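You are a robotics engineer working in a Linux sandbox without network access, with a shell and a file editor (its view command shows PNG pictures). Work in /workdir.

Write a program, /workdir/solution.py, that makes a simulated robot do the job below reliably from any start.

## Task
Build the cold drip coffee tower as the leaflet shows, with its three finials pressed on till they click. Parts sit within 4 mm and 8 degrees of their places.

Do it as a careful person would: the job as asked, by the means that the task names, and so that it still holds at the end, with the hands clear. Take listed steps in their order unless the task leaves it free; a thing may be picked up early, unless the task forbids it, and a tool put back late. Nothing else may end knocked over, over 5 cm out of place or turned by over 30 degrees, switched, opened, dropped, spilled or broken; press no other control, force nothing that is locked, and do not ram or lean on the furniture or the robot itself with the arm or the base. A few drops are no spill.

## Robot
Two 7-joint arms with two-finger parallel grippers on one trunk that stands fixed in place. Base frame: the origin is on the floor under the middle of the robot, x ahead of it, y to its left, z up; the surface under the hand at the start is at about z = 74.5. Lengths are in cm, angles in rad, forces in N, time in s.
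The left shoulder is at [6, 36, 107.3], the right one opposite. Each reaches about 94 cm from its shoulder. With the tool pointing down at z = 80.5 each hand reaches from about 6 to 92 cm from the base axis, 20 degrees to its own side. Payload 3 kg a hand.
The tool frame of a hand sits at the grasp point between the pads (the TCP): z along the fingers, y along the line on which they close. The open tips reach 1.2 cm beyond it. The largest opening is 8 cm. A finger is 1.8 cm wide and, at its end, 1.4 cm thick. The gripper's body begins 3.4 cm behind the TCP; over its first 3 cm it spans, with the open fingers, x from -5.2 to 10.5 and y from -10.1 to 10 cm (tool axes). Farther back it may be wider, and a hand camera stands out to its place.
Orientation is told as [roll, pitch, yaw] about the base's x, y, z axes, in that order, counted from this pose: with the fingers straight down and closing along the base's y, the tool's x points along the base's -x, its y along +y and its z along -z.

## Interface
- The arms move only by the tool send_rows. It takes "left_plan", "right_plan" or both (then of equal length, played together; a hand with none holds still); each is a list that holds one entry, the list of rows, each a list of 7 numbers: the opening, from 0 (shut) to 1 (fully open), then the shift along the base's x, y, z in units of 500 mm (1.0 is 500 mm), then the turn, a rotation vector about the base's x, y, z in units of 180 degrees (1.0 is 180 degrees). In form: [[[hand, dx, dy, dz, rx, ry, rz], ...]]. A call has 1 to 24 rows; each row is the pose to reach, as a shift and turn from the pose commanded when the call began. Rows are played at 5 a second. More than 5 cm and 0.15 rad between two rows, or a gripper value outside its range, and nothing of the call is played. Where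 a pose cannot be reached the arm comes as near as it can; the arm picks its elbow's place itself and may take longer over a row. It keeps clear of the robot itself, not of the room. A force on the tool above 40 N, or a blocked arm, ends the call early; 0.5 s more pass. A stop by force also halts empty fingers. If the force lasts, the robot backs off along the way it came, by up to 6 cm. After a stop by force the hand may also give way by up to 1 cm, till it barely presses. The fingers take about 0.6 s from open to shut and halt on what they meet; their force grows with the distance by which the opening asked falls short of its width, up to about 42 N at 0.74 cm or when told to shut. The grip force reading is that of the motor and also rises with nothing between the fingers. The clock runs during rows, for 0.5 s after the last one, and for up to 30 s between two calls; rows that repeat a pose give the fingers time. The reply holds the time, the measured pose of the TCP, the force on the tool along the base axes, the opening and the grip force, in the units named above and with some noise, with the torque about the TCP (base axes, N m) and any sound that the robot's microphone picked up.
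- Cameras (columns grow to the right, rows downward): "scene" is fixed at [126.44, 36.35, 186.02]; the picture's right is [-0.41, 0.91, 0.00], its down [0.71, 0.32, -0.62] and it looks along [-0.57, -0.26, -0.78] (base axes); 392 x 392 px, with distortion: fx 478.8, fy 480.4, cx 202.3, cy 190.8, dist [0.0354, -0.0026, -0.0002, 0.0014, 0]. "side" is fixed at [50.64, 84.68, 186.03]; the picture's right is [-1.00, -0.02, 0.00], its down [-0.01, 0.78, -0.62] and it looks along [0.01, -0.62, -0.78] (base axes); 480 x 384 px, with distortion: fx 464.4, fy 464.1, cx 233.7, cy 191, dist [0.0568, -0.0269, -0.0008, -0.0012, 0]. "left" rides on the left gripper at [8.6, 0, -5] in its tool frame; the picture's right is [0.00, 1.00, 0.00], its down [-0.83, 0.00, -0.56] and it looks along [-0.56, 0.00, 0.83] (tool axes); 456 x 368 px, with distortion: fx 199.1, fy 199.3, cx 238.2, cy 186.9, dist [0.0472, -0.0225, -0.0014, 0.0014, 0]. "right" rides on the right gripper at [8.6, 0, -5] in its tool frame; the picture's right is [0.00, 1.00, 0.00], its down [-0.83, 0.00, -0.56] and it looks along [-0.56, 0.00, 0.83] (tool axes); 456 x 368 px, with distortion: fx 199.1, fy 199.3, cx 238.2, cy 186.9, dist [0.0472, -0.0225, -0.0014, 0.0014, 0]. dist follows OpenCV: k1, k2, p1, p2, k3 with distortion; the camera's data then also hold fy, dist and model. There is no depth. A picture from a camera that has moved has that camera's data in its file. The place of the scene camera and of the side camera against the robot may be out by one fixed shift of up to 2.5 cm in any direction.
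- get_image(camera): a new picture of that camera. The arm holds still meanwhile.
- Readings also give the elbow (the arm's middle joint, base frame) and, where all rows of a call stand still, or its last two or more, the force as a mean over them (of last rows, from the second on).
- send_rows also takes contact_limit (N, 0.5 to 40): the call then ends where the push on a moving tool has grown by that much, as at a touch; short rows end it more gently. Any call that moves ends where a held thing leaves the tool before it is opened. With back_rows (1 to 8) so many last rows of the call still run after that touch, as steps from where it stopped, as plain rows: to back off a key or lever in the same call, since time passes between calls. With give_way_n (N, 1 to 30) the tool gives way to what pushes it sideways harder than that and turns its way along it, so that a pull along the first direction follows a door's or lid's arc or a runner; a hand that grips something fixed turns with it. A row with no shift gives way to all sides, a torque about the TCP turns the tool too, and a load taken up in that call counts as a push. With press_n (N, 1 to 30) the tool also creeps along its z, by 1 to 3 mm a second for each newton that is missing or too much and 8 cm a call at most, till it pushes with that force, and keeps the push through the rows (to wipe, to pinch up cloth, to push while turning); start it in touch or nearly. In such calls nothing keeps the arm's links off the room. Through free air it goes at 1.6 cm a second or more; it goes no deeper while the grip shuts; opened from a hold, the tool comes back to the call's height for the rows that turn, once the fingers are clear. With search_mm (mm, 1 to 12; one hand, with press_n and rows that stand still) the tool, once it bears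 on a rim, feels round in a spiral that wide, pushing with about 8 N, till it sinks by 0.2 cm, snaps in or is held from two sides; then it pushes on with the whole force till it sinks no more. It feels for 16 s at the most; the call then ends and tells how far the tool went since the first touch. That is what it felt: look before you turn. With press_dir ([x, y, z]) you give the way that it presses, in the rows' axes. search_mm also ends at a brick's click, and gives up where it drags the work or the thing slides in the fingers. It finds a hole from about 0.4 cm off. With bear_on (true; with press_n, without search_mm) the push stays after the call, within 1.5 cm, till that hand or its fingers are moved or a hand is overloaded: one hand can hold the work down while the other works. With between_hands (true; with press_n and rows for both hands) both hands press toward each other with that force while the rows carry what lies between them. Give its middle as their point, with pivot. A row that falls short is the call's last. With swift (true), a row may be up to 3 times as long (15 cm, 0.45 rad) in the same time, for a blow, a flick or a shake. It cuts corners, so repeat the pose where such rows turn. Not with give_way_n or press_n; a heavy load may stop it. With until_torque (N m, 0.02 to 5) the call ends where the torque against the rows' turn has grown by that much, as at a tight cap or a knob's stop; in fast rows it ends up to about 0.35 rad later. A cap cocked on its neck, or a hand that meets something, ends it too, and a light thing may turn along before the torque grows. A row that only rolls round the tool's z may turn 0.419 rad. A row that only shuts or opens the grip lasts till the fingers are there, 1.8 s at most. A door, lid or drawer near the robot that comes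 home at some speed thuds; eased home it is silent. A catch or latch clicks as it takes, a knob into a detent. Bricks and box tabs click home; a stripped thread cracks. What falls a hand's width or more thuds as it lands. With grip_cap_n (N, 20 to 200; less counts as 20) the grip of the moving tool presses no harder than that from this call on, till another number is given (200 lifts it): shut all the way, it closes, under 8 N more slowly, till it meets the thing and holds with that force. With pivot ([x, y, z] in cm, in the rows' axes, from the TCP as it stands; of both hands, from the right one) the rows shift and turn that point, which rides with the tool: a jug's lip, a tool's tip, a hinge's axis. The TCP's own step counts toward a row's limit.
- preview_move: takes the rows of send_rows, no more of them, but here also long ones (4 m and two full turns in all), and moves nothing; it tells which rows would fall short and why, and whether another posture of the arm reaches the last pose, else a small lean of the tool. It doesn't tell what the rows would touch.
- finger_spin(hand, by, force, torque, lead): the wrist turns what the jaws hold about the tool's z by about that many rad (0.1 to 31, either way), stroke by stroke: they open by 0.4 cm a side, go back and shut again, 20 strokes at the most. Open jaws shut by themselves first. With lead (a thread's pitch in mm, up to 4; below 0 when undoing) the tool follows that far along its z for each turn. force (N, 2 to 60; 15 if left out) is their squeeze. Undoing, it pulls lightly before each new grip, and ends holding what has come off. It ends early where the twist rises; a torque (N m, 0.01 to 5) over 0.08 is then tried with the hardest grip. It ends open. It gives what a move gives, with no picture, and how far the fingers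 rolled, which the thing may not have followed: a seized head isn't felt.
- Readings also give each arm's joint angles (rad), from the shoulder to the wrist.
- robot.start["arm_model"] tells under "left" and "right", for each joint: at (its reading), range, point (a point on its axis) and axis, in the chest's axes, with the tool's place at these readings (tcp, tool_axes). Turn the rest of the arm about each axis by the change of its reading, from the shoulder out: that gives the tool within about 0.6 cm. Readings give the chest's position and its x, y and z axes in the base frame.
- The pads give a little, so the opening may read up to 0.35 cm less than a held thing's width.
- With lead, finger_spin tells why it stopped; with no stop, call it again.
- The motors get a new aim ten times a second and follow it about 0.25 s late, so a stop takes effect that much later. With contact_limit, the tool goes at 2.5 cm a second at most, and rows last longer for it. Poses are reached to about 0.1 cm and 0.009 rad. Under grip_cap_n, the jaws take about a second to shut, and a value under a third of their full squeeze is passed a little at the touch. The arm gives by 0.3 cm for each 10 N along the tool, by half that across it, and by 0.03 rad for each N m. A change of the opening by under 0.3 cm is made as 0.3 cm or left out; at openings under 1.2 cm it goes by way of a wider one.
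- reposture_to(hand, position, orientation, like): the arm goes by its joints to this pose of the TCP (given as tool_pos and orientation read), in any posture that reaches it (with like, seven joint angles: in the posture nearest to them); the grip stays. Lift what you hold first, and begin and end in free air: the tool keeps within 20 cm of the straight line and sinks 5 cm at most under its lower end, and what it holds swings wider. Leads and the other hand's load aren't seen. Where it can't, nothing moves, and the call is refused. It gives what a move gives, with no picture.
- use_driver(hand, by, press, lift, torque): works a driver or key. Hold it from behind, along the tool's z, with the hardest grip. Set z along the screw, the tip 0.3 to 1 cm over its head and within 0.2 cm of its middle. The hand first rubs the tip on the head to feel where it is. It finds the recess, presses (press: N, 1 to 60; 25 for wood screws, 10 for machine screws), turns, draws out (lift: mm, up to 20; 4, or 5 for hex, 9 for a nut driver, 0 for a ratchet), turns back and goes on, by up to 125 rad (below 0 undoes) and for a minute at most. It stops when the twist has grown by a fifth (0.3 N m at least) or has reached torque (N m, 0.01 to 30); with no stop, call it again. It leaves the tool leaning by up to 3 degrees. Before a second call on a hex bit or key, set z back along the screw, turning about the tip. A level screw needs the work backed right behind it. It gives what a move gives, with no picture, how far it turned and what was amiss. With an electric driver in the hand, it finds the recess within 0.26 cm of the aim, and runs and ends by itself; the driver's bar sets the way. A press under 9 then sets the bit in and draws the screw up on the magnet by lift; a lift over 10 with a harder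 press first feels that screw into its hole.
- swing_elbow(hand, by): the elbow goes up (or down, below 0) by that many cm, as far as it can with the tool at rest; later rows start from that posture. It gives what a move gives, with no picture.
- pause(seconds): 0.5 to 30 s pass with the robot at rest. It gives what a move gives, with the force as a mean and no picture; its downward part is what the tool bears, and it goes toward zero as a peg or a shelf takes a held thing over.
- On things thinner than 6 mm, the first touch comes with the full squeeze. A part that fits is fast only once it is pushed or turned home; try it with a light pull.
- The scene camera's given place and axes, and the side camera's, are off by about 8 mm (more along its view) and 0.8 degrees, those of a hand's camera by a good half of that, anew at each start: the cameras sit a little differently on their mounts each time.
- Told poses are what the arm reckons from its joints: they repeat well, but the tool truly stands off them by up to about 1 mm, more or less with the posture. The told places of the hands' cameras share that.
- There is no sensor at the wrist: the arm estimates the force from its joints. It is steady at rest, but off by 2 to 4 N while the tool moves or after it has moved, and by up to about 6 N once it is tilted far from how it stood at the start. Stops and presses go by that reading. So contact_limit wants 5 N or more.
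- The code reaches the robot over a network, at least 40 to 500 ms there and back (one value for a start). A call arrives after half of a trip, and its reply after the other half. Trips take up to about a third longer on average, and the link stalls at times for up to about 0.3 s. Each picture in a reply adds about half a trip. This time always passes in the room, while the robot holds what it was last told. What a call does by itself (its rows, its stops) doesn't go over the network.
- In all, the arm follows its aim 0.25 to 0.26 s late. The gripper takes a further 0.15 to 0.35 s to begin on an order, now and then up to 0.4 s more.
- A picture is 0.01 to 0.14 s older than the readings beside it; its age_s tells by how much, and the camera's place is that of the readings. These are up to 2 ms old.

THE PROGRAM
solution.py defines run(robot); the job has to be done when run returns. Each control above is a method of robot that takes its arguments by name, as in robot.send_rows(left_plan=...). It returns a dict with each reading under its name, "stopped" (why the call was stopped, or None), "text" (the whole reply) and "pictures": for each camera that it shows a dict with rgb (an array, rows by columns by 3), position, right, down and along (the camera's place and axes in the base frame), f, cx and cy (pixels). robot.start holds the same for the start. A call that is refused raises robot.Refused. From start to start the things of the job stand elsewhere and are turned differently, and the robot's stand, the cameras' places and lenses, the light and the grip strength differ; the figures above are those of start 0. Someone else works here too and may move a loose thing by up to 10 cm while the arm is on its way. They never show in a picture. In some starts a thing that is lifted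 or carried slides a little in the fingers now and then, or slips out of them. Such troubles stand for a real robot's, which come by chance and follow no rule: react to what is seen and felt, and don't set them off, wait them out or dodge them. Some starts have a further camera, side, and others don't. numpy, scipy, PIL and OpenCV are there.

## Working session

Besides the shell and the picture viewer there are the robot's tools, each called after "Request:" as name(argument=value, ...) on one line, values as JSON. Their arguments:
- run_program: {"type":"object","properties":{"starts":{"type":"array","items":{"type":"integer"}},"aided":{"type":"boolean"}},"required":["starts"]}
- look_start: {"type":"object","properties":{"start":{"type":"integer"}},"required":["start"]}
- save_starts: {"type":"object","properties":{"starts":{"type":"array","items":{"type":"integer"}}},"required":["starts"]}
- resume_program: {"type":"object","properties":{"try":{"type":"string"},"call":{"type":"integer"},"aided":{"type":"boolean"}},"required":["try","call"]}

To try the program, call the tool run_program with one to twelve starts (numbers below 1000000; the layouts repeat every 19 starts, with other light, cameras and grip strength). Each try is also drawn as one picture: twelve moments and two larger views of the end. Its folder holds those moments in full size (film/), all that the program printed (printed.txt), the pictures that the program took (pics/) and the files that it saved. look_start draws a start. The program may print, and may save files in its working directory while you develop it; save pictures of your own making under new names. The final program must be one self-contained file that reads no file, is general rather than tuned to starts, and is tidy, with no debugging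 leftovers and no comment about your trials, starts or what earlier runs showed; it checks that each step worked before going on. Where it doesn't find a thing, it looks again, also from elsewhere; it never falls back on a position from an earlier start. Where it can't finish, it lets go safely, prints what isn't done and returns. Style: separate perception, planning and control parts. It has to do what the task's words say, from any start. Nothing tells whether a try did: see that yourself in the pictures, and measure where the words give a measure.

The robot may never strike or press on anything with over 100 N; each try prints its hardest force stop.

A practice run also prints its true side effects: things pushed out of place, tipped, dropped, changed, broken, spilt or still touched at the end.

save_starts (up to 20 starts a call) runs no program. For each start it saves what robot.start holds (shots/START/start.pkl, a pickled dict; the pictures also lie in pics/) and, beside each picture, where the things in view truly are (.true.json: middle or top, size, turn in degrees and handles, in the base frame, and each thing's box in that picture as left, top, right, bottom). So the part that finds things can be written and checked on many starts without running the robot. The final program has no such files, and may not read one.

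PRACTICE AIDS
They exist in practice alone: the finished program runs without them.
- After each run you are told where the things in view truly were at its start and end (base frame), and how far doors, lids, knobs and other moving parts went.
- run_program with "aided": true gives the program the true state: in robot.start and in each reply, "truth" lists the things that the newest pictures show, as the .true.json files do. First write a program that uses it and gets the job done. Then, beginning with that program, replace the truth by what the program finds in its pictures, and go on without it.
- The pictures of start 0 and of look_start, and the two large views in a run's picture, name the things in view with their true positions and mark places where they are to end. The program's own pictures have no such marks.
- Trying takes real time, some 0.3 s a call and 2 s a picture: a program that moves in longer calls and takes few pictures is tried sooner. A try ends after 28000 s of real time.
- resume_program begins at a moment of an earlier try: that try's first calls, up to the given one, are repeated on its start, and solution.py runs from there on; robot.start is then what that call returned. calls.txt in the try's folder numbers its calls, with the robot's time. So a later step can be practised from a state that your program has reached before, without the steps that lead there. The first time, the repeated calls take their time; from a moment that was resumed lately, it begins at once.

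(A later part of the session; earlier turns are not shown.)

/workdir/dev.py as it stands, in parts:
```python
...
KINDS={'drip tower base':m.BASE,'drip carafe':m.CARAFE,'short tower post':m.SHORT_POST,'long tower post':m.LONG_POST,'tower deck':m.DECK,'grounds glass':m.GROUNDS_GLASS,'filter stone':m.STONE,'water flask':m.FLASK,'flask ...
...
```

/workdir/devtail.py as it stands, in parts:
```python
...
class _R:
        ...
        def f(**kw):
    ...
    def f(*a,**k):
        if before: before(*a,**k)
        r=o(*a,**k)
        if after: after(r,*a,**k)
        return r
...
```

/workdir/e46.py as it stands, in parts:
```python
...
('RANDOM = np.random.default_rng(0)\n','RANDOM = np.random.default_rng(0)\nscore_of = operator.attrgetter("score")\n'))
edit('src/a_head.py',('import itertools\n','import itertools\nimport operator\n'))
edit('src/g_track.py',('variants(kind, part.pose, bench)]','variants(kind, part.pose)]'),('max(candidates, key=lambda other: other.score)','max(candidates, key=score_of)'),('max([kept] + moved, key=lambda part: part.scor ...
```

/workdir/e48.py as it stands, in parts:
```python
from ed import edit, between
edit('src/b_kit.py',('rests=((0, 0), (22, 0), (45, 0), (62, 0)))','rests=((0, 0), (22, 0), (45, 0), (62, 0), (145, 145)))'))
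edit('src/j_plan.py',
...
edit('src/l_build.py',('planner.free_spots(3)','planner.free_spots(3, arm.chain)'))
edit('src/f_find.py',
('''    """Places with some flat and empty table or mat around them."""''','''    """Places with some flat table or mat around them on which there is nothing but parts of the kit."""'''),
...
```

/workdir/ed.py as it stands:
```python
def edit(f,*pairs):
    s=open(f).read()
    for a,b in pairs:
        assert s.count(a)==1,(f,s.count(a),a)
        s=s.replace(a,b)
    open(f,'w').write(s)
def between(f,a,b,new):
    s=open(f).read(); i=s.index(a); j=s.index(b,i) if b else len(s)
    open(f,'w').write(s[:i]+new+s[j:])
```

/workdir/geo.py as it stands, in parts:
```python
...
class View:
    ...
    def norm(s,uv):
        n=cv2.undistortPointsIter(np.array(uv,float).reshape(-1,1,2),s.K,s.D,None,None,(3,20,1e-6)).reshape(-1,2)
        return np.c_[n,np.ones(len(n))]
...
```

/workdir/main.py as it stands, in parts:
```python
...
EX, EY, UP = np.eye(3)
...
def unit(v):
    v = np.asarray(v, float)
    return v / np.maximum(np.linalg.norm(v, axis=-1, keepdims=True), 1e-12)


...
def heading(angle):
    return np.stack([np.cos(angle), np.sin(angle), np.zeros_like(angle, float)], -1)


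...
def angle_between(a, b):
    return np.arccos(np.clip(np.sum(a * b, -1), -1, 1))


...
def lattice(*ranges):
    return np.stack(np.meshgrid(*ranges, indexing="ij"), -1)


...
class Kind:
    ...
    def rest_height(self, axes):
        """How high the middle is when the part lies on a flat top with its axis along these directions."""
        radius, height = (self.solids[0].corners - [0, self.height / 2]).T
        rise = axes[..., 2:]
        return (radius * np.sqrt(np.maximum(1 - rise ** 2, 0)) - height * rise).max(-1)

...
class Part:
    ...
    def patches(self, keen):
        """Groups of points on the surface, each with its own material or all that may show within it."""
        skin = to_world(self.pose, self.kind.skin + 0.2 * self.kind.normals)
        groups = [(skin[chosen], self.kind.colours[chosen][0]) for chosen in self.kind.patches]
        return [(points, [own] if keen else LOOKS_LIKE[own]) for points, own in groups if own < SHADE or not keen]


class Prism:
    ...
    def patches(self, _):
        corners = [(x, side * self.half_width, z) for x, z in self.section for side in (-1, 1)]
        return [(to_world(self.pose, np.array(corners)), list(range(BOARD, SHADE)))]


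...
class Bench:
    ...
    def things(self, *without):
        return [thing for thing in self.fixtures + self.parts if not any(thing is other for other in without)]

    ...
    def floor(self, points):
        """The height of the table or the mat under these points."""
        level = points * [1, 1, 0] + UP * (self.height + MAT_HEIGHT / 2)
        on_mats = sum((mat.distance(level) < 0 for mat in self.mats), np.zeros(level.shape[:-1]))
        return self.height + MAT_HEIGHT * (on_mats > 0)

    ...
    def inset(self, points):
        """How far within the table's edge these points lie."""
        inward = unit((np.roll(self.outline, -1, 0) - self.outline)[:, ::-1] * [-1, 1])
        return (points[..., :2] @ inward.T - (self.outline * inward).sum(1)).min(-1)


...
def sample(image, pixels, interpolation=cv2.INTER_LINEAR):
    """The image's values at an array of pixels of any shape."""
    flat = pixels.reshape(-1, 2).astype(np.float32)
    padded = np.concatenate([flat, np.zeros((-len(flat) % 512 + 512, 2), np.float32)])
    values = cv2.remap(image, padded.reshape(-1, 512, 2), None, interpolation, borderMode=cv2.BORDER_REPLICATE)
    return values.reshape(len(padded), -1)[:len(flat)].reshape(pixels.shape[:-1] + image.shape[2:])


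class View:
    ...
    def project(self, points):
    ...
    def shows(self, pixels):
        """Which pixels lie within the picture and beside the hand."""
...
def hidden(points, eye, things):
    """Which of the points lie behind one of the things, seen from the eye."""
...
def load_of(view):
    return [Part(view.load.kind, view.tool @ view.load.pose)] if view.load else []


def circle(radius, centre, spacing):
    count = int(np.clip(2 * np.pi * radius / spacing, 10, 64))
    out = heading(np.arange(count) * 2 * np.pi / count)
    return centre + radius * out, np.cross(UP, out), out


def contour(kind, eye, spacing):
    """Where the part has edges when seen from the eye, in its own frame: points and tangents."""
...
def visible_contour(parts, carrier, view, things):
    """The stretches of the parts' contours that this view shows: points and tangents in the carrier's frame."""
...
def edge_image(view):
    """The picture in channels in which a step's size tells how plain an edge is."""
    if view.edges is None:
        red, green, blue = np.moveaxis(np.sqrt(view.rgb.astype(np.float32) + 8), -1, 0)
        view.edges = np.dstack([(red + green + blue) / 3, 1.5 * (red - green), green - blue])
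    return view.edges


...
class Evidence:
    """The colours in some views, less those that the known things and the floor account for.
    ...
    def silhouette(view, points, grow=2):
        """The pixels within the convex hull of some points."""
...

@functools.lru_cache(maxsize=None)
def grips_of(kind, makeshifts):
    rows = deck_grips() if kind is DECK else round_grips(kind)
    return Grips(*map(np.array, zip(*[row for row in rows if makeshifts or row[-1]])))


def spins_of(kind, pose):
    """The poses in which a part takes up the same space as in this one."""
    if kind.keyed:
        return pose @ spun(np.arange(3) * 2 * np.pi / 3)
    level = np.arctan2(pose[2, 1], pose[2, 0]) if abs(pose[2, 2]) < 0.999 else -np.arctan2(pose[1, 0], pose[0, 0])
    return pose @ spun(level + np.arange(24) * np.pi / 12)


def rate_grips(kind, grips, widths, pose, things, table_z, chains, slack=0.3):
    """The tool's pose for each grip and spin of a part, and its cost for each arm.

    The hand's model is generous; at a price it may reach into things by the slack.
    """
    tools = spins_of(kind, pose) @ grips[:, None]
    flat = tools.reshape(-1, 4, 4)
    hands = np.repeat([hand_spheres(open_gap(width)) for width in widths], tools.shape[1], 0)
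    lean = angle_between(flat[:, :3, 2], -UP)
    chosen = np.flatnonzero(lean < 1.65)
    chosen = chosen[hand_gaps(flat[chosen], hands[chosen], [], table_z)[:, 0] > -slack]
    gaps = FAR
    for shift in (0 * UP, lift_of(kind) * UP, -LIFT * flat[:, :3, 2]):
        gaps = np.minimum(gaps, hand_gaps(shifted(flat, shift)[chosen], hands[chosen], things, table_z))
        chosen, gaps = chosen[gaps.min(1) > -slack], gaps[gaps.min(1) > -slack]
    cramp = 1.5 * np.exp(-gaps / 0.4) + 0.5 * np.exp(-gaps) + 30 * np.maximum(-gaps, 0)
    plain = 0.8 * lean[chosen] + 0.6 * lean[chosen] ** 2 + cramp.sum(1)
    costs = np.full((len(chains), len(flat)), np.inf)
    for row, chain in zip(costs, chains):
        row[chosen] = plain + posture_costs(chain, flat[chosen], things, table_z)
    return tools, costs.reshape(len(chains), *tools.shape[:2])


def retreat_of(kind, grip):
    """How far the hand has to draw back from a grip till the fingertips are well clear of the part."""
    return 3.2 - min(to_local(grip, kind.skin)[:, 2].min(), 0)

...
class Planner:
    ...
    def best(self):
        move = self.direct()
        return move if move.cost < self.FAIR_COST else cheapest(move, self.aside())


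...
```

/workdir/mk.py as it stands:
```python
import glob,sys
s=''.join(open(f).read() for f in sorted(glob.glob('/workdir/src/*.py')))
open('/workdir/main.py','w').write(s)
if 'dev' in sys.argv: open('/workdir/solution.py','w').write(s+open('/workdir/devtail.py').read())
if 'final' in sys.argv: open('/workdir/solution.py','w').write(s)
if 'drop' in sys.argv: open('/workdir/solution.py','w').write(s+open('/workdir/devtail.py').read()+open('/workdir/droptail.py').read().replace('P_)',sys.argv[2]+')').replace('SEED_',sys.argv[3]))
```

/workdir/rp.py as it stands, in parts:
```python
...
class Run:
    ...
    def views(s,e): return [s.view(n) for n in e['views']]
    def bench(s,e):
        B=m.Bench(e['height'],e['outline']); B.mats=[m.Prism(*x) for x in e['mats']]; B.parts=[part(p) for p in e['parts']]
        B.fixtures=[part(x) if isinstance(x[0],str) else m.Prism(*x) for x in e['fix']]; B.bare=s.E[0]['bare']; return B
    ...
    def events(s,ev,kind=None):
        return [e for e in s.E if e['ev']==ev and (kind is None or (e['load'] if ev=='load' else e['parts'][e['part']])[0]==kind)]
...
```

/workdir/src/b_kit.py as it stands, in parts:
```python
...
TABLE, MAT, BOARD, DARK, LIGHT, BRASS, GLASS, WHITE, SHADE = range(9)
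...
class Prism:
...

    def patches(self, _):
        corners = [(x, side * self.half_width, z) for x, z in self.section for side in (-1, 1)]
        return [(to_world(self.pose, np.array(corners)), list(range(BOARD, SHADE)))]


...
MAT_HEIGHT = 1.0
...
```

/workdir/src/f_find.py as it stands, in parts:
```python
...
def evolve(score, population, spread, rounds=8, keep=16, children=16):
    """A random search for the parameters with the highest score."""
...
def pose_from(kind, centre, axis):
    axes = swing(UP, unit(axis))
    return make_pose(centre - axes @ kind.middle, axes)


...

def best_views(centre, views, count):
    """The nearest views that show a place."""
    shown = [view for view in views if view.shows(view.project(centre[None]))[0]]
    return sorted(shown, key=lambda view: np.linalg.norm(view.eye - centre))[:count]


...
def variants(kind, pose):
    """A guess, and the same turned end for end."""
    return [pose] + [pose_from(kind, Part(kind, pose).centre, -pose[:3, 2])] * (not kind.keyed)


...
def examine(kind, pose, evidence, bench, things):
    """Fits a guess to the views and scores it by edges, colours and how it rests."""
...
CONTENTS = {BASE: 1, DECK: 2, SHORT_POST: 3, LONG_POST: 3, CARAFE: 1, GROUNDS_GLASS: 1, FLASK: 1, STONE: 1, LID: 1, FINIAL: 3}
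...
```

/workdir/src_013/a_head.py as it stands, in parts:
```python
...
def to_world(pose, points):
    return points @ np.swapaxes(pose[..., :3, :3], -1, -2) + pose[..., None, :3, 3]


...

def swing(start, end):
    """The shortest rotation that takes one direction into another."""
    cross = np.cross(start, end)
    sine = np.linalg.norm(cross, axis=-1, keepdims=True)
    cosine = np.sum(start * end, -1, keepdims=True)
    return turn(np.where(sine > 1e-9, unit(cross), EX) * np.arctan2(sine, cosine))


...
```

View /workdir/v/a.png

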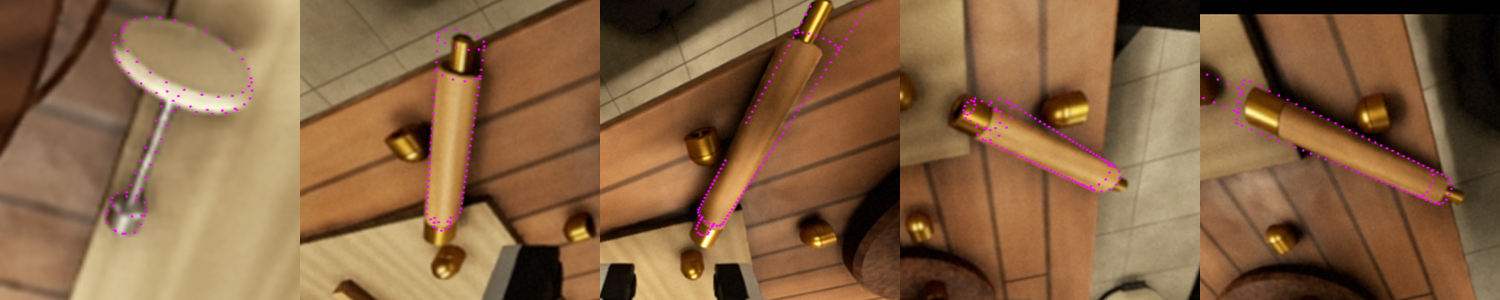

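```bash
cd /workdir && sed -n 1,95p src/c_cam.py; cat t41.py t40.py; ls runs | tr '\n' ' ' | cut -c1-1500
```

```text
# ======================================================================================
# Perception
# ======================================================================================

# ---- Cameras -------------------------------------------------------------------------

CAMERA_IN_TOOL = make_pose([8.6, 0, -5], np.array([[0, 1, 0], [-0.8272, 0, -0.562], [-0.562, 0, 0.8272]]).T)
PAD_SPOTS = np.array([[0.2, -4.41, 0.11], [0.2, 4.41, 0.11]])  # middles of the open black pads
FINGER_BLOCKS = [((1.35, -0.7), ((-0.15, 1.55), (-0.15, 1.85))), ((-0.7, -5.0), ((-0.1, 1.85), (-0.3, 3.6)))]


def sample(image, pixels, interpolation=cv2.INTER_LINEAR):
    """The image's values at an array of pixels of any shape."""
    flat = pixels.reshape(-1, 2).astype(np.float32)
    padded = np.concatenate([flat, np.zeros((-len(flat) % 512 + 512, 2), np.float32)])
    values = cv2.remap(image, padded.reshape(-1, 512, 2), None, interpolation, borderMode=cv2.BORDER_REPLICATE)
    return values.reshape(len(padded), -1)[:len(flat)].reshape(pixels.shape[:-1] + image.shape[2:])


class View:
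    """A picture from a hand camera, with the poses of the camera and the tool."""

    def __init__(self, picture, mount=np.eye(4), gap=8.0, load=None):
        self.rgb = picture["rgb"]
        self.size = np.array(self.rgb.shape[1::-1])
        self.focal = np.array([picture["f"], picture.get("fy", picture["f"])], float)
        self.centre = np.array([picture["cx"], picture["cy"]], float)
        self.dist = np.array(picture.get("dist", np.zeros(5)), float)
        left, _, right = np.linalg.svd(np.array([picture["right"], picture["down"], picture["along"]], float).T)
        self.told = make_pose(picture["position"], left @ right)
        self.tool = self.told @ inverse(CAMERA_IN_TOOL)
        self.gap, self.load = gap, load  # the hand's opening, and the part in it with its pose in the tool
        self.edges = self.colours = self.clear = None
        self.set_mount(mount)

    def set_mount(self, mount):
        self.pose = self.told @ mount
        self.eye, self.clear = self.pose[:3, 3], None

    def project(self, points):
        local = (points - self.eye.astype(points.dtype)) @ self.pose[:3, :3].astype(points.dtype)
        depth = np.maximum(local[..., 2], 1e-3)
        x, y = np.clip(local[..., 0] / depth, -9, 9), np.clip(local[..., 1] / depth, -9, 9)
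        k1, k2, p1, p2, k3 = self.dist.tolist()
        r2 = np.minimum(x * x + y * y, 2.6)
        gain = 1 + r2 * (k1 + r2 * (k2 + r2 * k3))
        u = x * gain + 2 * p1 * x * y + p2 * (r2 + 2 * x * x)
        v = y * gain + p1 * (r2 + 2 * y * y) + 2 * p2 * x * y
        return (np.stack([u, v], -1) * self.focal + self.centre).astype(points.dtype)

    def rays(self, pixels):
        matrix = np.array([[self.focal[0], 0, self.centre[0]], [0, self.focal[1], self.centre[1]], [0, 0, 1]])
        flat = cv2.undistortPoints(np.asarray(pixels, float).reshape(-1, 1, 2), matrix, self.dist)[:, 0]
        return unit(np.c_[flat, np.ones(len(flat))] @ self.pose[:3, :3].T)

    def shows(self, pixels):
        """Which pixels lie within the picture and beside the hand."""
        if self.clear is None:
            clear = np.zeros(self.rgb.shape[:2], np.uint8)
            clear[4:-4, 4:-4] = 1
            for side, (depths, widths) in itertools.product((-1, 1), FINGER_BLOCKS):
                corners = [(x, side * (self.gap / 2 + y), z) for x in (-1.05, 1.05) for z, ys in zip(depths, widths) for y in ys]
                hull = cv2.convexHull(self.project(to_world(self.tool, np.array(corners))).round().astype(np.int32))
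                cv2.fillConvexPoly(clear, hull, 0)
            clear[-20:] = 0
            self.clear = clear
        return sample(self.clear, pixels, cv2.INTER_NEAREST) > 0


def find_pads(views):
    """Where the two black finger pads lie in the pictures of an open hand."""
    top = int(views[0].project(to_world(views[0].tool, PAD_SPOTS))[0, 1]) - 66
    brightness = np.median([view.rgb[top:top + 115] for view in views], 0).max(2)
    spots = []
    for guess in views[0].project(to_world(views[0].tool, PAD_SPOTS)):
        first = int(guess[0]) - 70
        window = brightness[:, first:first + 140]
        dark, light = np.percentile(window, [3, 50])
        share = np.clip(((dark + light) / 2 - window) / (0.3 * (light - dark)) + 0.5, 0, 1)
        labels, _ = ndimage.label(share > 0.5)
        largest = labels == 1 + np.argmax(np.bincount(labels.ravel())[1:])
        row, column = ndimage.center_of_mass(share * ndimage.binary_dilation(largest))
        spots.append([first + column, top + row])
    return np.array(spots)


def table_texture(view, grid, blur):
    """The table's pattern as this view shows it on a grid, and how far to trust each cell."""
    pixels = view.project(grid)
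    grey = sample(np.log(view.rgb.mean(2, dtype=np.float32) + 12), pixels, cv2.INTER_CUBIC)
    band = cv2.GaussianBlur(grey, (0, 0), blur) - cv2.GaussianBlur(grey, (0, 0), 2.5 * blur)
    band /= np.sqrt(cv2.blur(band * band, (int(12 * blur) | 1,) * 2) + 1e-4)
    steep = -unit(grid - view.eye)[..., 2] > 0.55
    return band, (view.shows(pixels) & steep).astype(np.float32)

# regression of find_parts on logged searches
from rp import *
import sys,multiprocessing as mp
def job(d):
    R=Run(d); out=[]; last=None
    for e in R.events('find')[:8]:
        W={getattr(m,k):v for k,v in e['wanted'].items()}
        if not W or len(e['views'])<4 or len(e['views'])==5: continue
        B=R.bench(e); V=R.views(e); F=m.find_parts(W,V,B,B.things(),e['lo'],e['hi'])
        s=f"{d} {e['views'][0]} n{len(V)} "
        for k in W:
            T=[t for t in R.V[e['views'][-1]]['truth'] if KINDS.get(t['name']) is k and not any(p.kind is k and np.linalg.norm(p.centre-t['centre'])<1 for p in B.parts)]
            s+=f"{k.name} true {[(t['centre'],t['tilt']) for t in T]} found "+str([(p.centre,round(np.degrees(np.arccos(p.axis[2]))),round(p.score,2)) for p in F if p.kind is k]).replace('array','')
        out.append(s)
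    return out
if __name__=='__main__':
    ds=[d for d in sorted(os.listdir('runs')) if d>=(sys.argv[1] if len(sys.argv)>1 else '012') and os.path.exists(f'runs/{d}/log.pkl') and d!='012_start1']
    with mp.Pool(2,maxtasksperchild=1) as P: print(*sum(P.map(job,ds,1),[]),sep='\n')
# regression of find_again on logged inspect events; usage: t40.py tag [kinds] [runprefix]
from rp import *
import sys,collections,multiprocessing as mp
kinds=sys.argv[2].split(',') if len(sys.argv)>2 and sys.argv[2]!='all' else None
def job(d):
    R=Run(d); out=[]; seen=set()
    for e in R.events('inspect'):
        K=e['parts'][e['part']][0]
        if kinds and K not in kinds: continue
        B=R.bench(e); p=B.parts[e['part']]; key=(K,*np.round(p.centre/2),len(e['views']))
        if key in seen: continue
        seen.add(key)
        T=[t for t in R.V[e['views'][-1]]['truth'] if KINDS.get(t['name']) is p.kind]
        t=min(T,key=lambda t:np.linalg.norm(p.centre-t['centre']),default=None)
        if t is None or np.linalg.norm(p.centre-t['centre'])>(1.5 if K=='FINIAL' else 11): continue
        m.RANDOM=np.random.default_rng(1); f=m.find_again(p,R.views(e),B)
        out.append((d,e['views'][0],K,f and f.score,f and f.centre-t['centre'],f and np.degrees(np.arccos(np.clip(f.axis[2],-1,1))),t['tilt']))
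    return out
if __name__=='__main__':
    ds=[d for d in sorted(os.listdir('runs')) if d>=(sys.argv[3] if len(sys.argv)>3 else '012') and os.path.exists(f'runs/{d}/log.pkl')]
    with mp.Pool(2,maxtasksperchild=1) as P: O=sum(P.map(job,ds,1),[])
    pickle.dump(O,open(f'cache/reg_{sys.argv[1]}.pkl','wb'))
    for K in sorted({o[2] for o in O}):
        S=np.array([o[3] or 0 for o in O if o[2]==K]); print(K,len(S),np.percentile(S,[0,10,50]))
    for o in O:
        if not o[3] or np.linalg.norm(o[4])>.36 or abs(o[5]-o[6])>7: print(*o[:3],o[3] and '%.2f'%o[3],o[4],o[5] and round(o[5]),o[6])
002_start0 003_start0 004_start0 005_start0 005_start13 006_start17 007_start4 008_start0 009_start1 009_start10 009_start14 009_start15 009_start16 009_start18 009_start2 009_start3 009_start5 009_start6 009_start8 009_start9 010_start12 010_start4 011_start3 011_start5 011_start8 011_start9 012_start1 012_start14 012_start16 012_start3 012_start5 012_start6 012_start8 012_start9 013_start0 013_start10 013_start11 013_start13 013_start15 013_start17 013_start2 013_start7 014_start1 014_start12 014_start15 014_start18 014_start3 014_start4 014_start5 014_start9 015_start1 016_start1 017_start1 018_start1 019_start1 020_start1 021_start1 022_start0 022_start11 022_start12 022_start13 022_start17 022_start2 022_start4 022_start7 
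```

```bash
cd /workdir && cp -r src src_014 && cat > e50.py <<'E'
from ed import edit, between
edit('src/f_find.py',('''def best_views(centre, views, count):''','''@functools.lru_cache(maxsize=None)
def outlines_of(kind):
    """A part's contour round its middle, from 13 directions between its two ends: points and tangents."""
    rows = []
    for angle in np.linspace(0.05, np.pi - 0.05, 13):
        eye = kind.middle + 25 * (np.sin(angle) * EX + np.cos(angle) * UP)
        points, tangents = contour(kind, eye, 0.4)
        shown = np.flatnonzero(~hidden(points, eye, [Part(kind, np.eye(4))]))
        chosen = shown[np.linspace(0, len(shown) - 1, 48).astype(int)]
        rows.append((points[chosen] - kind.middle, tangents[chosen]))
    return np.array(rows, np.float32)


class Outlines:
    """The edges in some views that the known things don't account for. They show a fallen
    part whose colours the light has changed."""

    def __init__(self, views, bench, things):
        self.bench, self.things, self.fields = bench, things, {}
        parts = [thing for thing in things if isinstance(thing, Part)]
        for view in views:
            plain = edge_image(view).copy()
            plain[..., 0] = cv2.morphologyEx(plain[..., 0], cv2.MORPH_CLOSE, np.ones((4, 4)))  # no joints of planks
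            across, down = (cv2.Sobel(cv2.GaussianBlur(plain, (0, 0), 0.7), -1, *way) / 8 for way in ((1, 0), (0, 1)))
            strength = (across ** 2 + down ** 2).sum(2, keepdims=True)
            slants = np.dstack([(down ** 2 - across ** 2).sum(2), -2 * (across * down).sum(2)]) / (strength + 0.15)
            for thing in [*things, *load_of(view)]:
                if thing in parts and thing.kind.keyed:
                    for pixel in view.project(visible_contour([thing], np.eye(4), view, [])[0]).round().astype(int):
                        cv2.circle(slants, pixel.tolist(), 4, (0, 0), -1)
                else:
                    for points, _ in thing.patches(False):
                        slants[Evidence.silhouette(view, points)] = 0
            self.fields[view] = cv2.GaussianBlur(slants, (0, 0), 1.5)

    def match(self, kind, centres, axes):
        """How well the contours of a part at these places and with these axes run along edges."""
        centres, axes = centres.astype(np.float32), axes.astype(np.float32)
        totals, counts = np.zeros((2, len(centres)))
        for view, slants in self.fields.items():
            distances = np.linalg.norm(view.eye - centres, axis=1)
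            near = np.flatnonzero(view.shows(view.project(centres)) & (distances < 50))
            centre, axis = centres[near], axes[near]
            towards = ((view.eye - centre) / distances[near, None]).astype(np.float32)
            side = unit(np.cross(axis, towards)).astype(np.float32)
            frames = np.stack([np.cross(side, axis), side, axis], 1)
            outlines = outlines_of(kind)[np.round(angle_between(axis, towards) * 12 / np.pi).astype(int)]
            pixels = view.project(centre[:, None] + outlines[:, 0] @ frames)
            slopes = view.project(centre[:, None] + frames) - view.project(centre)[:, None]
            u, v = np.moveaxis(outlines[:, 1] @ slopes, -1, 0)
            level, slanted = np.moveaxis(sample(slants, pixels), -1, 0)
            along = (level * (u * u - v * v) + slanted * 2 * u * v) / (u * u + v * v + 1e-3)
            weights = view.shows(pixels) * np.minimum(30 / distances[near, None], 1) ** 2
            totals[near] += (along * weights).sum(1)
            counts[near] += weights.sum(1)
        return totals / (counts + 40)

    def guesses(self, kind, low, high, count):
        """The poses between two corners of the table in which a resting part matches best."""
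        def placed(rows):
            axes = unit(rows[..., 3:])
            lifts = self.bench.floor(rows[..., :3]) + kind.rest_height(axes) + rows[..., 2]
            return rows[..., :3] * [1, 1, 0] + lifts[..., None] * UP, axes

        def score(rows):
            return self.match(kind, *placed(rows)) - 0.03 * np.abs(rows[:, 2])

        places = lattice(np.arange(low[0], high[0], 0.6), np.arange(low[1], high[1], 0.6), [0.0]).reshape(-1, 3)
        places = places[self.bench.inset(places) > 0]
        axes = [np.sin(tilt) * level + np.cos(tilt) * UP for tilt in np.radians(np.unique(np.array(kind.rests)[:, 1]))
                for level in heading(np.arange(25 if tilt else 1) * 2 * np.pi / 25)]
        values = np.array([score(np.c_[places, np.tile(axis, (len(places), 1))]) for axis in axes])
        rows, values, found = np.c_[places, np.array(axes)[values.argmax(0)]], values.max(0), []
        for _ in range(3 * count * bool(len(rows))):
            apart = np.linalg.norm(places - places[np.argmax(values)], axis=1)
            found.append(evolve(score, rows[apart < 1], [0.5, 0.5, 0.4, 0.08, 0.08, 0.08], 7, 8, 12))
            values[apart < 2.5] = -1
        return [pose_from(kind, *placed(row)) for row, _ in sorted(found, key=lambda fit: -fit[1])[:count]]


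def best_views(centre, views, count):'''))
E
python e50.py && python mk.py && cat > t47.py <<'E'
# edge search on logged searches
from rp import *
import sys,time,multiprocessing as mp
def cases(d):
    R=Run(d); seen=set()
    for e in R.events('find'):
        W={getattr(m,k):v for k,v in e['wanted'].items()}
        if len(e['views'])>5: continue
        B=R.bench(e)
        for k in W:
            if k in (m.FINIAL,m.DECK,m.BASE): continue
            kn=[p for p in B.parts if p.kind is k]
            if len(kn)>=m.CONTENTS[k]:
                B.parts.remove(min(kn,key=lambda p:np.linalg.norm(p.centre[:2]-(e['lo']+e['hi'])/2)))
            T=[t for t in R.V[e['views'][-1]]['truth'] if KINDS.get(t['name']) is k and not any(p.kind is k and np.linalg.norm(p.centre-t['centre'])<1.5 for p in B.parts)]
            key=(k,len(e['views']),*np.round(T[0]['centre'])) if T else None
            if T and key not in seen and T[0]['centre'][2]>70: seen.add(key); yield R,e,B,k,T[0]
def job(d):
    out=[]
    for R,e,B,k,t in cases(d):
        V=R.views(e); th=B.things(); t0=time.process_time(); O=m.Outlines(V,B,th); G=O.guesses(k,e['lo'],e['hi'],3); dt=time.process_time()-t0
        ev=m.Evidence(V,B,th); s=f"{d} {e['views'][0]} n{len(V)} {k.name} t{t['tilt']} {dt:.0f}s"
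        for g in G:
            p=m.Part(k,g); f=max([m.examine(k,x,ev,B,th) for x in m.variants(k,g)],key=m.score_of)
            s+=' | m%.2f d%.1f -> d%.1f t%.0f s%.2f'%(O.match(k,p.centre[None],p.axis[None])[0],np.linalg.norm(p.centre-t['centre']),np.linalg.norm(f.centre-t['centre']),np.degrees(np.arccos(f.axis[2])),f.score)
        out.append(s)
    return out
if __name__=='__main__':
    ds=[d for d in sorted(os.listdir('runs')) if d>=(sys.argv[1] if len(sys.argv)>1 else '012') and os.path.exists(f'runs/{d}/log.pkl') and d[:3] not in ('015','016','017','018','019','020','021','022')]
    with mp.Pool(2,maxtasksperchild=1) as P: print(*sum(P.map(job,ds,1),[]),sep='\n')
E
time OMP_NUM_THREADS=1 python t47.py 013
```

```text
013_start0 30 n3 carafe t0 1s | m0.30 d0.1 -> d0.1 t0 s0.47 | m0.14 d4.4 -> d4.3 t72 s0.15 | m0.13 d4.5 -> d4.5 t68 s0.16
013_start0 33 n4 carafe t0 3s | m0.29 d0.2 -> d0.1 t1 s0.50 | m0.21 d23.4 -> d23.5 t89 s0.09 | m0.21 d23.5 -> d23.7 t89 s0.08
013_start0 117 n2 long post t0 1s | m0.34 d0.3 -> d0.1 t0 s0.53 | m0.17 d2.2 -> d2.2 t180 s0.19 | m0.13 d8.9 -> d8.6 t84 s0.21
013_start0 141 n4 long post t0 3s | m0.34 d0.1 -> d0.1 t0 s0.67 | m0.14 d19.2 -> d19.2 t90 s0.09 | m0.14 d16.3 -> d15.9 t85 s0.01
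013_start0 212 n3 lid t0 1s | m0.35 d0.1 -> d0.1 t0 s0.68 | m0.14 d1.1 -> d0.9 t172 s0.34 | m0.10 d8.2 -> d8.4 t162 s0.07
013_start10 37 n3 carafe t0 1s | m0.30 d0.1 -> d0.0 t0 s0.60 | m0.13 d4.7 -> d4.8 t77 s0.17 | m0.13 d5.6 -> d5.8 t79 s0.13
013_start10 42 n4 carafe t0 3s | m0.30 d0.1 -> d0.1 t0 s0.56 | m0.13 d11.8 -> d12.0 t91 s0.03 | m0.13 d15.8 -> d15.4 t91 s0.01
013_start10 64 n3 carafe t0 1s | m0.30 d0.1 -> d0.1 t0 s0.50 | m0.16 d5.3 -> d5.4 t103 s0.16 | m0.14 d4.9 -> d4.8 t108 s0.14
013_start10 115 n3 grounds glass t90 1s | m0.20 d0.2 -> d0.1 t89 s0.43 | m0.15 d13.4 -> d13.4 t75 s0.15 | m0.13 d9.1 -> d9.0 t99 s0.16
013_start10 118 n4 grounds glass t90 2s | m0.17 d0.2 -> d0.0 t91 s0.67 | m0.15 d14.7 -> d14.5 t66 s0.12 | m0.12 d10.5 -> d10.5 t75 s0.09
013_start10 231 n3 lid t0 1s | m0.33 d0.1 -> d0.1 t0 s0.62 | m0.22 d1.0 -> d0.7 t147 s0.30 | m0.15 d2.0 -> d2.0 t144 s0.23
013_start11 27 n3 carafe t0 1s | m0.30 d0.3 -> d0.2 t0 s0.55 | m0.14 d4.8 -> d4.9 t76 s0.15 | m0.13 d7.9 -> d7.9 t87 s0.00
013_start11 211 n3 lid t0 1s | m0.35 d0.0 -> d0.0 t0 s0.63 | m0.09 d10.3 -> d10.0 t171 s0.06 | m0.09 d16.1 -> d16.1 t144 s0.00
013_start13 30 n3 carafe t0 1s | m0.32 d0.2 -> d0.2 t0 s0.55 | m0.13 d5.3 -> d5.3 t78 s0.21 | m0.12 d6.0 -> d6.1 t101 s0.12
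013_start13 67 n2 short post t0 1s | m0.34 d0.2 -> d0.2 t0 s0.67 | m0.15 d12.5 -> d12.7 t94 s0.09 | m0.14 d13.0 -> d13.3 t99 s0.09
013_start13 191 n3 flask t0 1s | m0.10 d4.5 -> d3.9 t94 s0.20 | m0.09 d13.6 -> d13.4 t87 s0.07 | m0.09 d15.5 -> d15.1 t92 s0.16
013_start13 202 n3 lid t0 1s | m0.34 d0.1 -> d0.1 t0 s0.59 | m0.12 d7.3 -> d7.4 t13 s0.07 | m0.13 d1.2 -> d1.1 t153 s0.21
013_start15 34 n3 carafe t0 1s | m0.28 d0.1 -> d0.2 t0 s0.55 | m0.11 d7.9 -> d7.9 t95 s0.07 | m0.11 d5.1 -> d5.0 t72 s0.14
013_start15 101 n4 filter stone t104 2s | m0.24 d0.4 -> d0.2 t105 s0.46 | m0.16 d25.4 -> d25.4 t109 s0.00 | m0.16 d23.8 -> d23.9 t113 s0.01
013_start15 131 n3 filter stone t104 1s | m0.28 d0.2 -> d0.3 t104 s0.61 | m0.15 d3.5 -> d3.3 t101 s0.08 | m0.14 d8.4 -> d8.6 t100 s0.14
013_start17 27 n3 carafe t0 1s | m0.29 d0.1 -> d0.1 t0 s0.54 | m0.13 d5.3 -> d5.4 t91 s0.15 | m0.12 d8.3 -> d8.3 t82 s0.00
013_start17 91 n3 grounds glass t90 1s | m0.36 d0.3 -> d0.2 t90 s0.72 | m0.35 d0.3 -> d0.2 t90 s0.71 | m0.22 d2.4 -> d2.3 t91 s0.48
013_start17 189 n3 flask t0 1s | m0.15 d6.2 -> d6.0 t84 s0.18 | m0.13 d6.2 -> d6.3 t81 s0.17 | m0.12 d3.9 -> d3.8 t95 s0.19
013_start17 200 n3 lid t0 1s | m0.34 d0.1 -> d0.1 t0 s0.61 | m0.13 d1.8 -> d1.7 t162 s0.22 | m0.12 d7.5 -> d7.6 t162 s0.06
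013_start17 203 n4 lid t0 2s | m0.33 d0.2 -> d0.1 t0 s0.77 | m0.23 d0.5 -> d0.1 t0 s0.77 | m0.20 d1.8 -> d1.3 t37 s0.22
013_start2 24 n3 carafe t0 1s | m0.31 d0.2 -> d0.2 t0 s0.59 | m0.14 d8.3 -> d8.4 t82 s0.07 | m0.11 d6.6 -> d6.7 t75 s0.11
013_start2 62 n2 short post t0 1s | m0.32 d0.2 -> d0.2 t0 s0.62 | m0.12 d10.6 -> d11.0 t98 s0.10 | m0.13 d10.4 -> d10.6 t85 s0.07
013_start2 187 n3 flask t0 1s | m0.13 d16.1 -> d16.4 t90 s0.08 | m0.12 d15.1 -> d15.1 t102 s0.00 | m0.11 d17.4 -> d17.8 t92 s0.12
013_start2 192 n4 flask t90 2s | m0.19 d0.2 -> d0.1 t91 s0.52 | m0.15 d4.1 -> d4.0 t90 s0.38 | m0.13 d9.6 -> d9.4 t87 s0.09
013_start2 201 n4 flask t90 2s | m0.17 d0.1 -> d0.1 t91 s0.53 | m0.14 d4.1 -> d4.1 t91 s0.39 | m0.13 d25.4 -> d25.4 t87 s0.06
013_start2 216 n3 lid t0 1s | m0.31 d0.1 -> d0.1 t0 s0.61 | m0.13 d2.0 -> d2.1 t155 s0.24 | m0.10 d9.5 -> d9.6 t17 s0.10
013_start7 24 n3 carafe t0 1s | m0.29 d0.2 -> d0.1 t0 s0.52 | m0.12 d4.1 -> d4.6 t85 s0.16 | m0.11 d5.6 -> d5.7 t99 s0.16
013_start7 191 n3 lid t0 1s | m0.30 d0.1 -> d0.0 t0 s0.69 | m0.14 d2.0 -> d1.8 t160 s0.20 | m0.10 d14.4 -> d14.8 t10 s0.10
014_start1 24 n3 carafe t20 1s | m0.23 d0.1 -> d0.2 t20 s0.52 | m0.14 d3.6 -> d3.5 t102 s0.23 | m0.12 d4.9 -> d4.8 t67 s0.15
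014_start1 35 n3 carafe t1 1s | m0.11 d62.4 -> d62.4 t76 s0.09 | m0.11 d66.1 -> d66.0 t104 s0.07 | m0.10 d63.7 -> d63.8 t79 s0.04
014_start1 38 n4 carafe t1 3s | m0.12 d66.1 -> d66.3 t93 s0.04 | m0.12 d49.7 -> d49.7 t88 s0.00 | m0.12 d64.5 -> d64.5 t94 s0.06
014_start12 24 n3 carafe t0 1s | m0.30 d0.1 -> d0.1 t0 s0.57 | m0.13 d5.0 -> d5.0 t73 s0.16 | m0.13 d4.6 -> d4.5 t74 s0.18
014_start12 83 n3 grounds glass t0 1s | m0.12 d5.6 -> d5.4 t82 s0.17 | m0.11 d10.3 -> d10.3 t89 s0.00 | m0.10 d7.0 -> d7.0 t85 s0.16
014_start12 224 n3 flask t0 1s | m0.19 d11.1 -> d11.3 t82 s0.09 | m0.15 d11.9 -> d12.0 t77 s0.08 | m0.11 d8.2 -> d8.1 t92 s0.07
014_start15 37 n4 lid t0 3s | m0.34 d0.1 -> d0.1 t1 s0.76 | m0.25 d1.1 -> d0.2 t2 s0.74 | m0.27 d2.1 -> d0.7 t29 s0.33
014_start15 49 n4 carafe t0 3s | m0.26 d0.6 -> d0.2 t0 s0.51 | m0.15 d23.1 -> d23.1 t86 s0.00 | m0.14 d12.0 -> d12.3 t90 s0.04
014_start15 53 n3 carafe t0 1s | m0.22 d0.5 -> d0.3 t3 s0.38 | m0.10 d7.1 -> d6.9 t97 s0.14 | m0.10 d10.4 -> d10.4 t95 s0.00
014_start18 55 n4 short post t82 3s | m0.19 d0.3 -> d0.1 t82 s0.55 | m0.17 d13.1 -> d13.6 t85 s0.13 | m0.15 d39.8 -> d39.6 t91 s0.10
014_start18 59 n2 short post t82 1s | m0.22 d0.4 -> d0.4 t87 s0.50 | m0.16 d13.6 -> d13.6 t90 s0.00 | m0.14 d12.1 -> d12.1 t89 s0.00
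014_start18 99 n3 filter stone t23 1s | m0.24 d1.7 -> d1.4 t6 s0.38 | m0.13 d13.7 -> d13.8 t100 s0.07 | m0.14 d9.9 -> d10.5 t87 s0.11
014_start18 114 n4 long post t95 3s | m0.25 d0.3 -> d0.2 t95 s0.54 | m0.22 d1.7 -> d1.6 t85 s0.47 | m0.19 d20.4 -> d20.8 t85 s0.04
014_start18 136 n2 long post t95 1s | m0.23 d32.6 -> d32.7 t0 s0.51 | m0.14 d12.2 -> d12.5 t84 s0.02 | m0.14 d13.1 -> d12.9 t95 s0.03
014_start3 59 n4 short post t0 3s | m0.40 d0.3 -> d0.2 t0 s0.64 | m0.22 d24.5 -> d24.3 t89 s0.07 | m0.19 d24.3 -> d24.1 t90 s0.09
014_start4 52 n4 short post t0 3s | m0.42 d0.3 -> d0.2 t0 s0.79 | m0.41 d0.2 -> d0.2 t0 s0.80 | m0.14 d21.9 -> d22.1 t90 s0.16
014_start4 132 n4 long post t90 3s | m0.18 d2.2 -> d1.0 t93 s0.53 | m0.18 d2.3 -> d1.1 t94 s0.55 | m0.18 d40.5 -> d40.8 t85 s0.04
014_start5 37 n3 carafe t0 1s | m0.31 d0.2 -> d0.2 t0 s0.52 | m0.11 d6.6 -> d6.3 t90 s0.17 | m0.10 d5.2 -> d5.2 t102 s0.13
014_start5 52 n4 short post t90 3s | m0.34 d0.3 -> d0.3 t90 s0.62 | m0.25 d2.3 -> d1.7 t90 s0.36 | m0.26 d1.9 -> d1.2 t90 s0.47
014_start5 52 n4 lid t0 3s | m0.32 d0.7 -> d0.3 t0 s0.69 | m0.32 d0.7 -> d0.3 t0 s0.69 | m0.25 d1.8 -> d0.4 t15 s0.58
014_start5 56 n2 short post t90 1s | m0.29 d0.1 -> d0.1 t90 s0.61 | m0.22 d1.6 -> d1.2 t91 s0.29 | m0.22 d2.2 -> d2.2 t90 s0.37
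014_start5 131 n2 long post t0 1s | m0.29 d0.2 -> d0.1 t0 s0.52 | m0.12 d3.1 -> d3.2 t1 s0.09 | m0.11 d9.1 -> d8.8 t89 s0.16
014_start5 155 n4 long post t0 3s | m0.23 d0.1 -> d0.0 t0 s0.54 | m0.16 d33.6 -> d34.5 t100 s0.02 | m0.16 d15.9 -> d15.4 t82 s0.09
014_start9 71 n3 grounds glass t90 1s | m0.17 d0.1 -> d0.0 t90 s0.53 | m0.16 d8.6 -> d8.5 t90 s0.18 | m0.16 d19.1 -> d19.1 t83 s0.00
014_start9 100 n4 filter stone t104 2s | m0.24 d12.7 -> d13.2 t88 s0.11 | m0.24 d12.9 -> d13.1 t88 s0.11 | m0.24 d12.5 -> d13.1 t89 s0.10
real	1m29.665s
user	2m5.724s
sys	0m4.494s
```

```bash
cd /workdir && cat > e51.py <<'E'
from ed import edit, between
between('src/f_find.py','        axes = [np.sin(tilt) * level + np.cos(tilt) * UP for tilt in np.radians(np.unique','def best_views','''        tilts = np.radians(np.unique(np.array(kind.rests)[:, 1]))
        axes = np.concatenate([tilted(tilt, 25 if tilt else 1) for tilt in tilts])
        rows = np.concatenate(np.broadcast_arrays(places, axes[:, None]), -1)
        values, fits, poses = np.array([score(layer) for layer in rows]), [], []
        for _ in range(4 * count * bool(len(places))):
            axis, place = np.unravel_index(np.argmax(values), values.shape)
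            apart = np.linalg.norm(places - places[place], axis=1)
            fits.append(evolve(score, rows[axis, apart < 1], [0.5, 0.5, 0.4, 0.08, 0.08, 0.08], 7, 8, 12))
            values[np.ix_(axes @ axes[axis] > 0.3, apart < 2.5)] = -1
        for row, _ in sorted(fits, key=lambda fit: -fit[1]):
            pose = pose_from(kind, *placed(row))
            if all(np.linalg.norm((pose - other)[:3, 3]) > 1.2 or pose[:3, 2] @ other[:3, 2] < 0.9 for other in poses):
                poses.append(pose)
        return poses[:count]


''')
between('src/f_find.py','        parts = [thing for thing in things if isinstance(thing, Part)]\n        for view in views:\n            plain','    def match(self','''        rims = [np.c_[bench.outline, np.full(len(bench.outline), bench.height)]]
        rims += [mat.corners()[[4, 5, 7, 6]] - drop * UP for mat in bench.mats for drop in (0, MAT_HEIGHT)]
        rims = np.concatenate([np.linspace(rim, np.roll(rim, -1, 0), 250).reshape(-1, 3) for rim in rims])
        boards = [thing for thing in things if isinstance(thing, Part) and thing.kind.keyed]
        for view in views:
            plain = edge_image(view).copy()
            plain[..., 0] = cv2.morphologyEx(plain[..., 0], cv2.MORPH_CLOSE, np.ones((4, 4)))  # no joints of planks
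            across, down = (cv2.Sobel(cv2.GaussianBlur(plain, (0, 0), 0.7), -1, *way) / 8 for way in ((1, 0), (0, 1)))
            strength = (across ** 2 + down ** 2).sum(2, keepdims=True)
            slants = np.dstack([(down ** 2 - across ** 2).sum(2), -2 * (across * down).sum(2)]) / (strength + 0.15)
            known = np.zeros(plain.shape[:2], np.uint8)
            lines = np.concatenate([rims] + [visible_contour([board], np.eye(4), view, [])[0] for board in boards])
            pixels = view.project(lines)
            known[tuple(pixels[view.shows(pixels)].round().astype(int).T[::-1])] = 1
            slants[cv2.dilate(known, np.ones((7, 7))) > 0] *= 0.3
            for thing in [*things, *bench.stands, *load_of(view)]:
                for points, _ in thing.patches(False) if thing not in boards else []:
                    slants[Evidence.silhouette(view, points)] = 0
            self.fields[view] = cv2.GaussianBlur(slants, (0, 0), 1.5)

''')
edit('src/f_find.py',("self.bench, self.things, self.fields = bench, things, {}","self.bench, self.fields = bench, {}"))
edit('src/b_kit.py',('''    def patches(self, _):
        corners = [(x, side * self.half_width, z) for x, z in self.section for side in (-1, 1)]
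        return [(to_world(self.pose, np.array(corners)), list(range(BOARD, SHADE)))]''','''    def corners(self):
        return to_world(self.pose, np.array([(x, y * self.half_width, z) for x, z in self.section for y in (-1, 1)]))

    def patches(self, _):
        return [(self.corners(), list(range(BOARD, SHADE)))]'''))
edit('src/a_head.py',('''def swing(start, end):''','''def tilted(tilt, count):
    """Directions all round that lean by the tilt from the vertical."""
    return np.sin(tilt) * heading(np.arange(count) * 2 * np.pi / count) + np.cos(tilt) * UP


def swing(start, end):'''))
E
python e51.py && python mk.py && sed -i 's/G=O.guesses(k,e\[.lo.\],e\[.hi.\],3)/G=O.guesses(k,e["lo"],e["hi"],4)/; s/        out.append(s)/        if not ("-> d0.0" in s.split("|")[1] or "-> d0.1" in s.split("|")[1] or "-> d0.2" in s.split("|")[1] or (k in (m.FLASK,m.GROUNDS_GLASS) and t["tilt"]<30)): out.append(s)/' t47.py && time OMP_NUM_THREADS=1 python t47.py 012 | cut -c1-190
```

```text
012_start1 77 n2 short post t26 1s | m0.14 d19.7 -> d19.7 t88 s0.19 | m0.13 d18.6 -> d18.6 t90 s0.22 | m0.12 d20.2 -> d20.4 t91 s0.18 | m0.10 d2.8 -> d2.8 t180 s0.15
012_start1 79 n4 short post t26 3s | m0.10 d15.7 -> d15.7 t10 s0.00 | m0.09 d16.4 -> d16.2 t98 s0.05 | m0.09 d26.2 -> d26.7 t88 s0.04 | m0.09 d17.0 -> d16.8 t97 s0.03
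012_start1 119 n2 short post t90 1s | m0.19 d0.7 -> d0.7 t91 s0.41 | m0.18 d0.8 -> d0.7 t90 s0.41 | m0.18 d2.0 -> d1.6 t99 s0.34 | m0.19 d2.6 -> d1.9 t89 s0.34
012_start3 107 n2 long post t0 1s | m0.33 d0.2 -> d0.3 t0 s0.54 | m0.14 d2.2 -> d2.1 t0 s0.23 | m0.12 d2.0 -> d2.3 t11 s0.17 | m0.10 d3.9 -> d3.9 t3 s0.10
013_start15 131 n3 filter stone t104 1s | m0.28 d0.2 -> d0.3 t104 s0.61 | m0.13 d3.5 -> d3.3 t101 s0.08 | m0.12 d4.5 -> d4.2 t101 s0.07 | m0.12 d11.0 -> d11.2 t69 s0.02
014_start1 24 n3 carafe t20 1s | m0.20 d0.5 -> d0.4 t13 s0.29 | m0.15 d3.9 -> d3.8 t105 s0.21 | m0.11 d5.0 -> d5.0 t70 s0.15 | m0.11 d5.4 -> d5.4 t71 s0.15
014_start1 35 n3 carafe t1 1s | m0.10 d70.9 -> d70.8 t99 s0.10 | m0.10 d69.6 -> d69.6 t98 s0.09 | m0.10 d71.9 -> d71.8 t94 s0.10 | m0.09 d74.9 -> d74.9 t77 s0.00
014_start1 38 n4 carafe t1 3s | m0.12 d64.8 -> d64.7 t94 s0.07 | m0.12 d66.0 -> d66.2 t93 s0.04 | m0.11 d72.5 -> d72.9 t92 s0.03 | m0.11 d51.6 -> d51.6 t96 s0.00
014_start15 53 n3 carafe t0 1s | m0.23 d0.5 -> d0.3 t2 s0.38 | m0.09 d10.7 -> d10.7 t95 s0.00 | m0.09 d6.4 -> d6.4 t96 s0.11 | m0.08 d6.5 -> d6.5 t92 s0.14
014_start18 99 n3 filter stone t23 1s | m0.25 d1.3 -> d1.3 t7 s0.41 | m0.12 d14.3 -> d14.4 t153 s0.17 | m0.10 d15.6 -> d15.7 t111 s0.15 | m0.10 d12.3 -> d12.3 t115 s0.00
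014_start18 136 n2 long post t95 1s | m0.20 d32.7 -> d32.7 t0 s0.51 | m0.13 d23.6 -> d23.6 t4 s0.12 | m0.12 d20.5 -> d20.4 t92 s0.12 | m0.11 d20.6 -> d20.7 t92 s0.11
014_start4 132 n4 long post t90 3s | m0.18 d2.2 -> d1.1 t94 s0.55 | m0.17 d1.3 -> d0.1 t90 s0.59 | m0.17 d0.1 -> d0.1 t90 s0.60 | m0.17 d2.0 -> d1.4 t90 s0.28
014_start5 52 n4 short post t90 3s | m0.32 d0.3 -> d0.3 t90 s0.62 | m0.27 d0.5 -> d0.3 t90 s0.62 | m0.24 d1.7 -> d0.9 t89 s0.43 | m0.19 d1.6 -> d1.7 t91 s0.46
014_start5 52 n4 lid t0 3s | m0.32 d0.8 -> d0.3 t0 s0.68 | m0.28 d1.0 -> d0.3 t0 s0.68 | m0.26 d1.4 -> d0.3 t0 s0.68 | m0.24 d2.3 -> d1.1 t177 s0.42
014_start9 100 n4 filter stone t104 2s | m0.20 d21.9 -> d21.5 t107 s0.17 | m0.21 d26.9 -> d26.6 t83 s0.09 | m0.14 d0.3 -> d0.1 t105 s0.50 | m0.12 d13.3 -> d13.0 t119 s0.13
real	1m48.298s
user	2m56.242s
sys	0m7.244s
```

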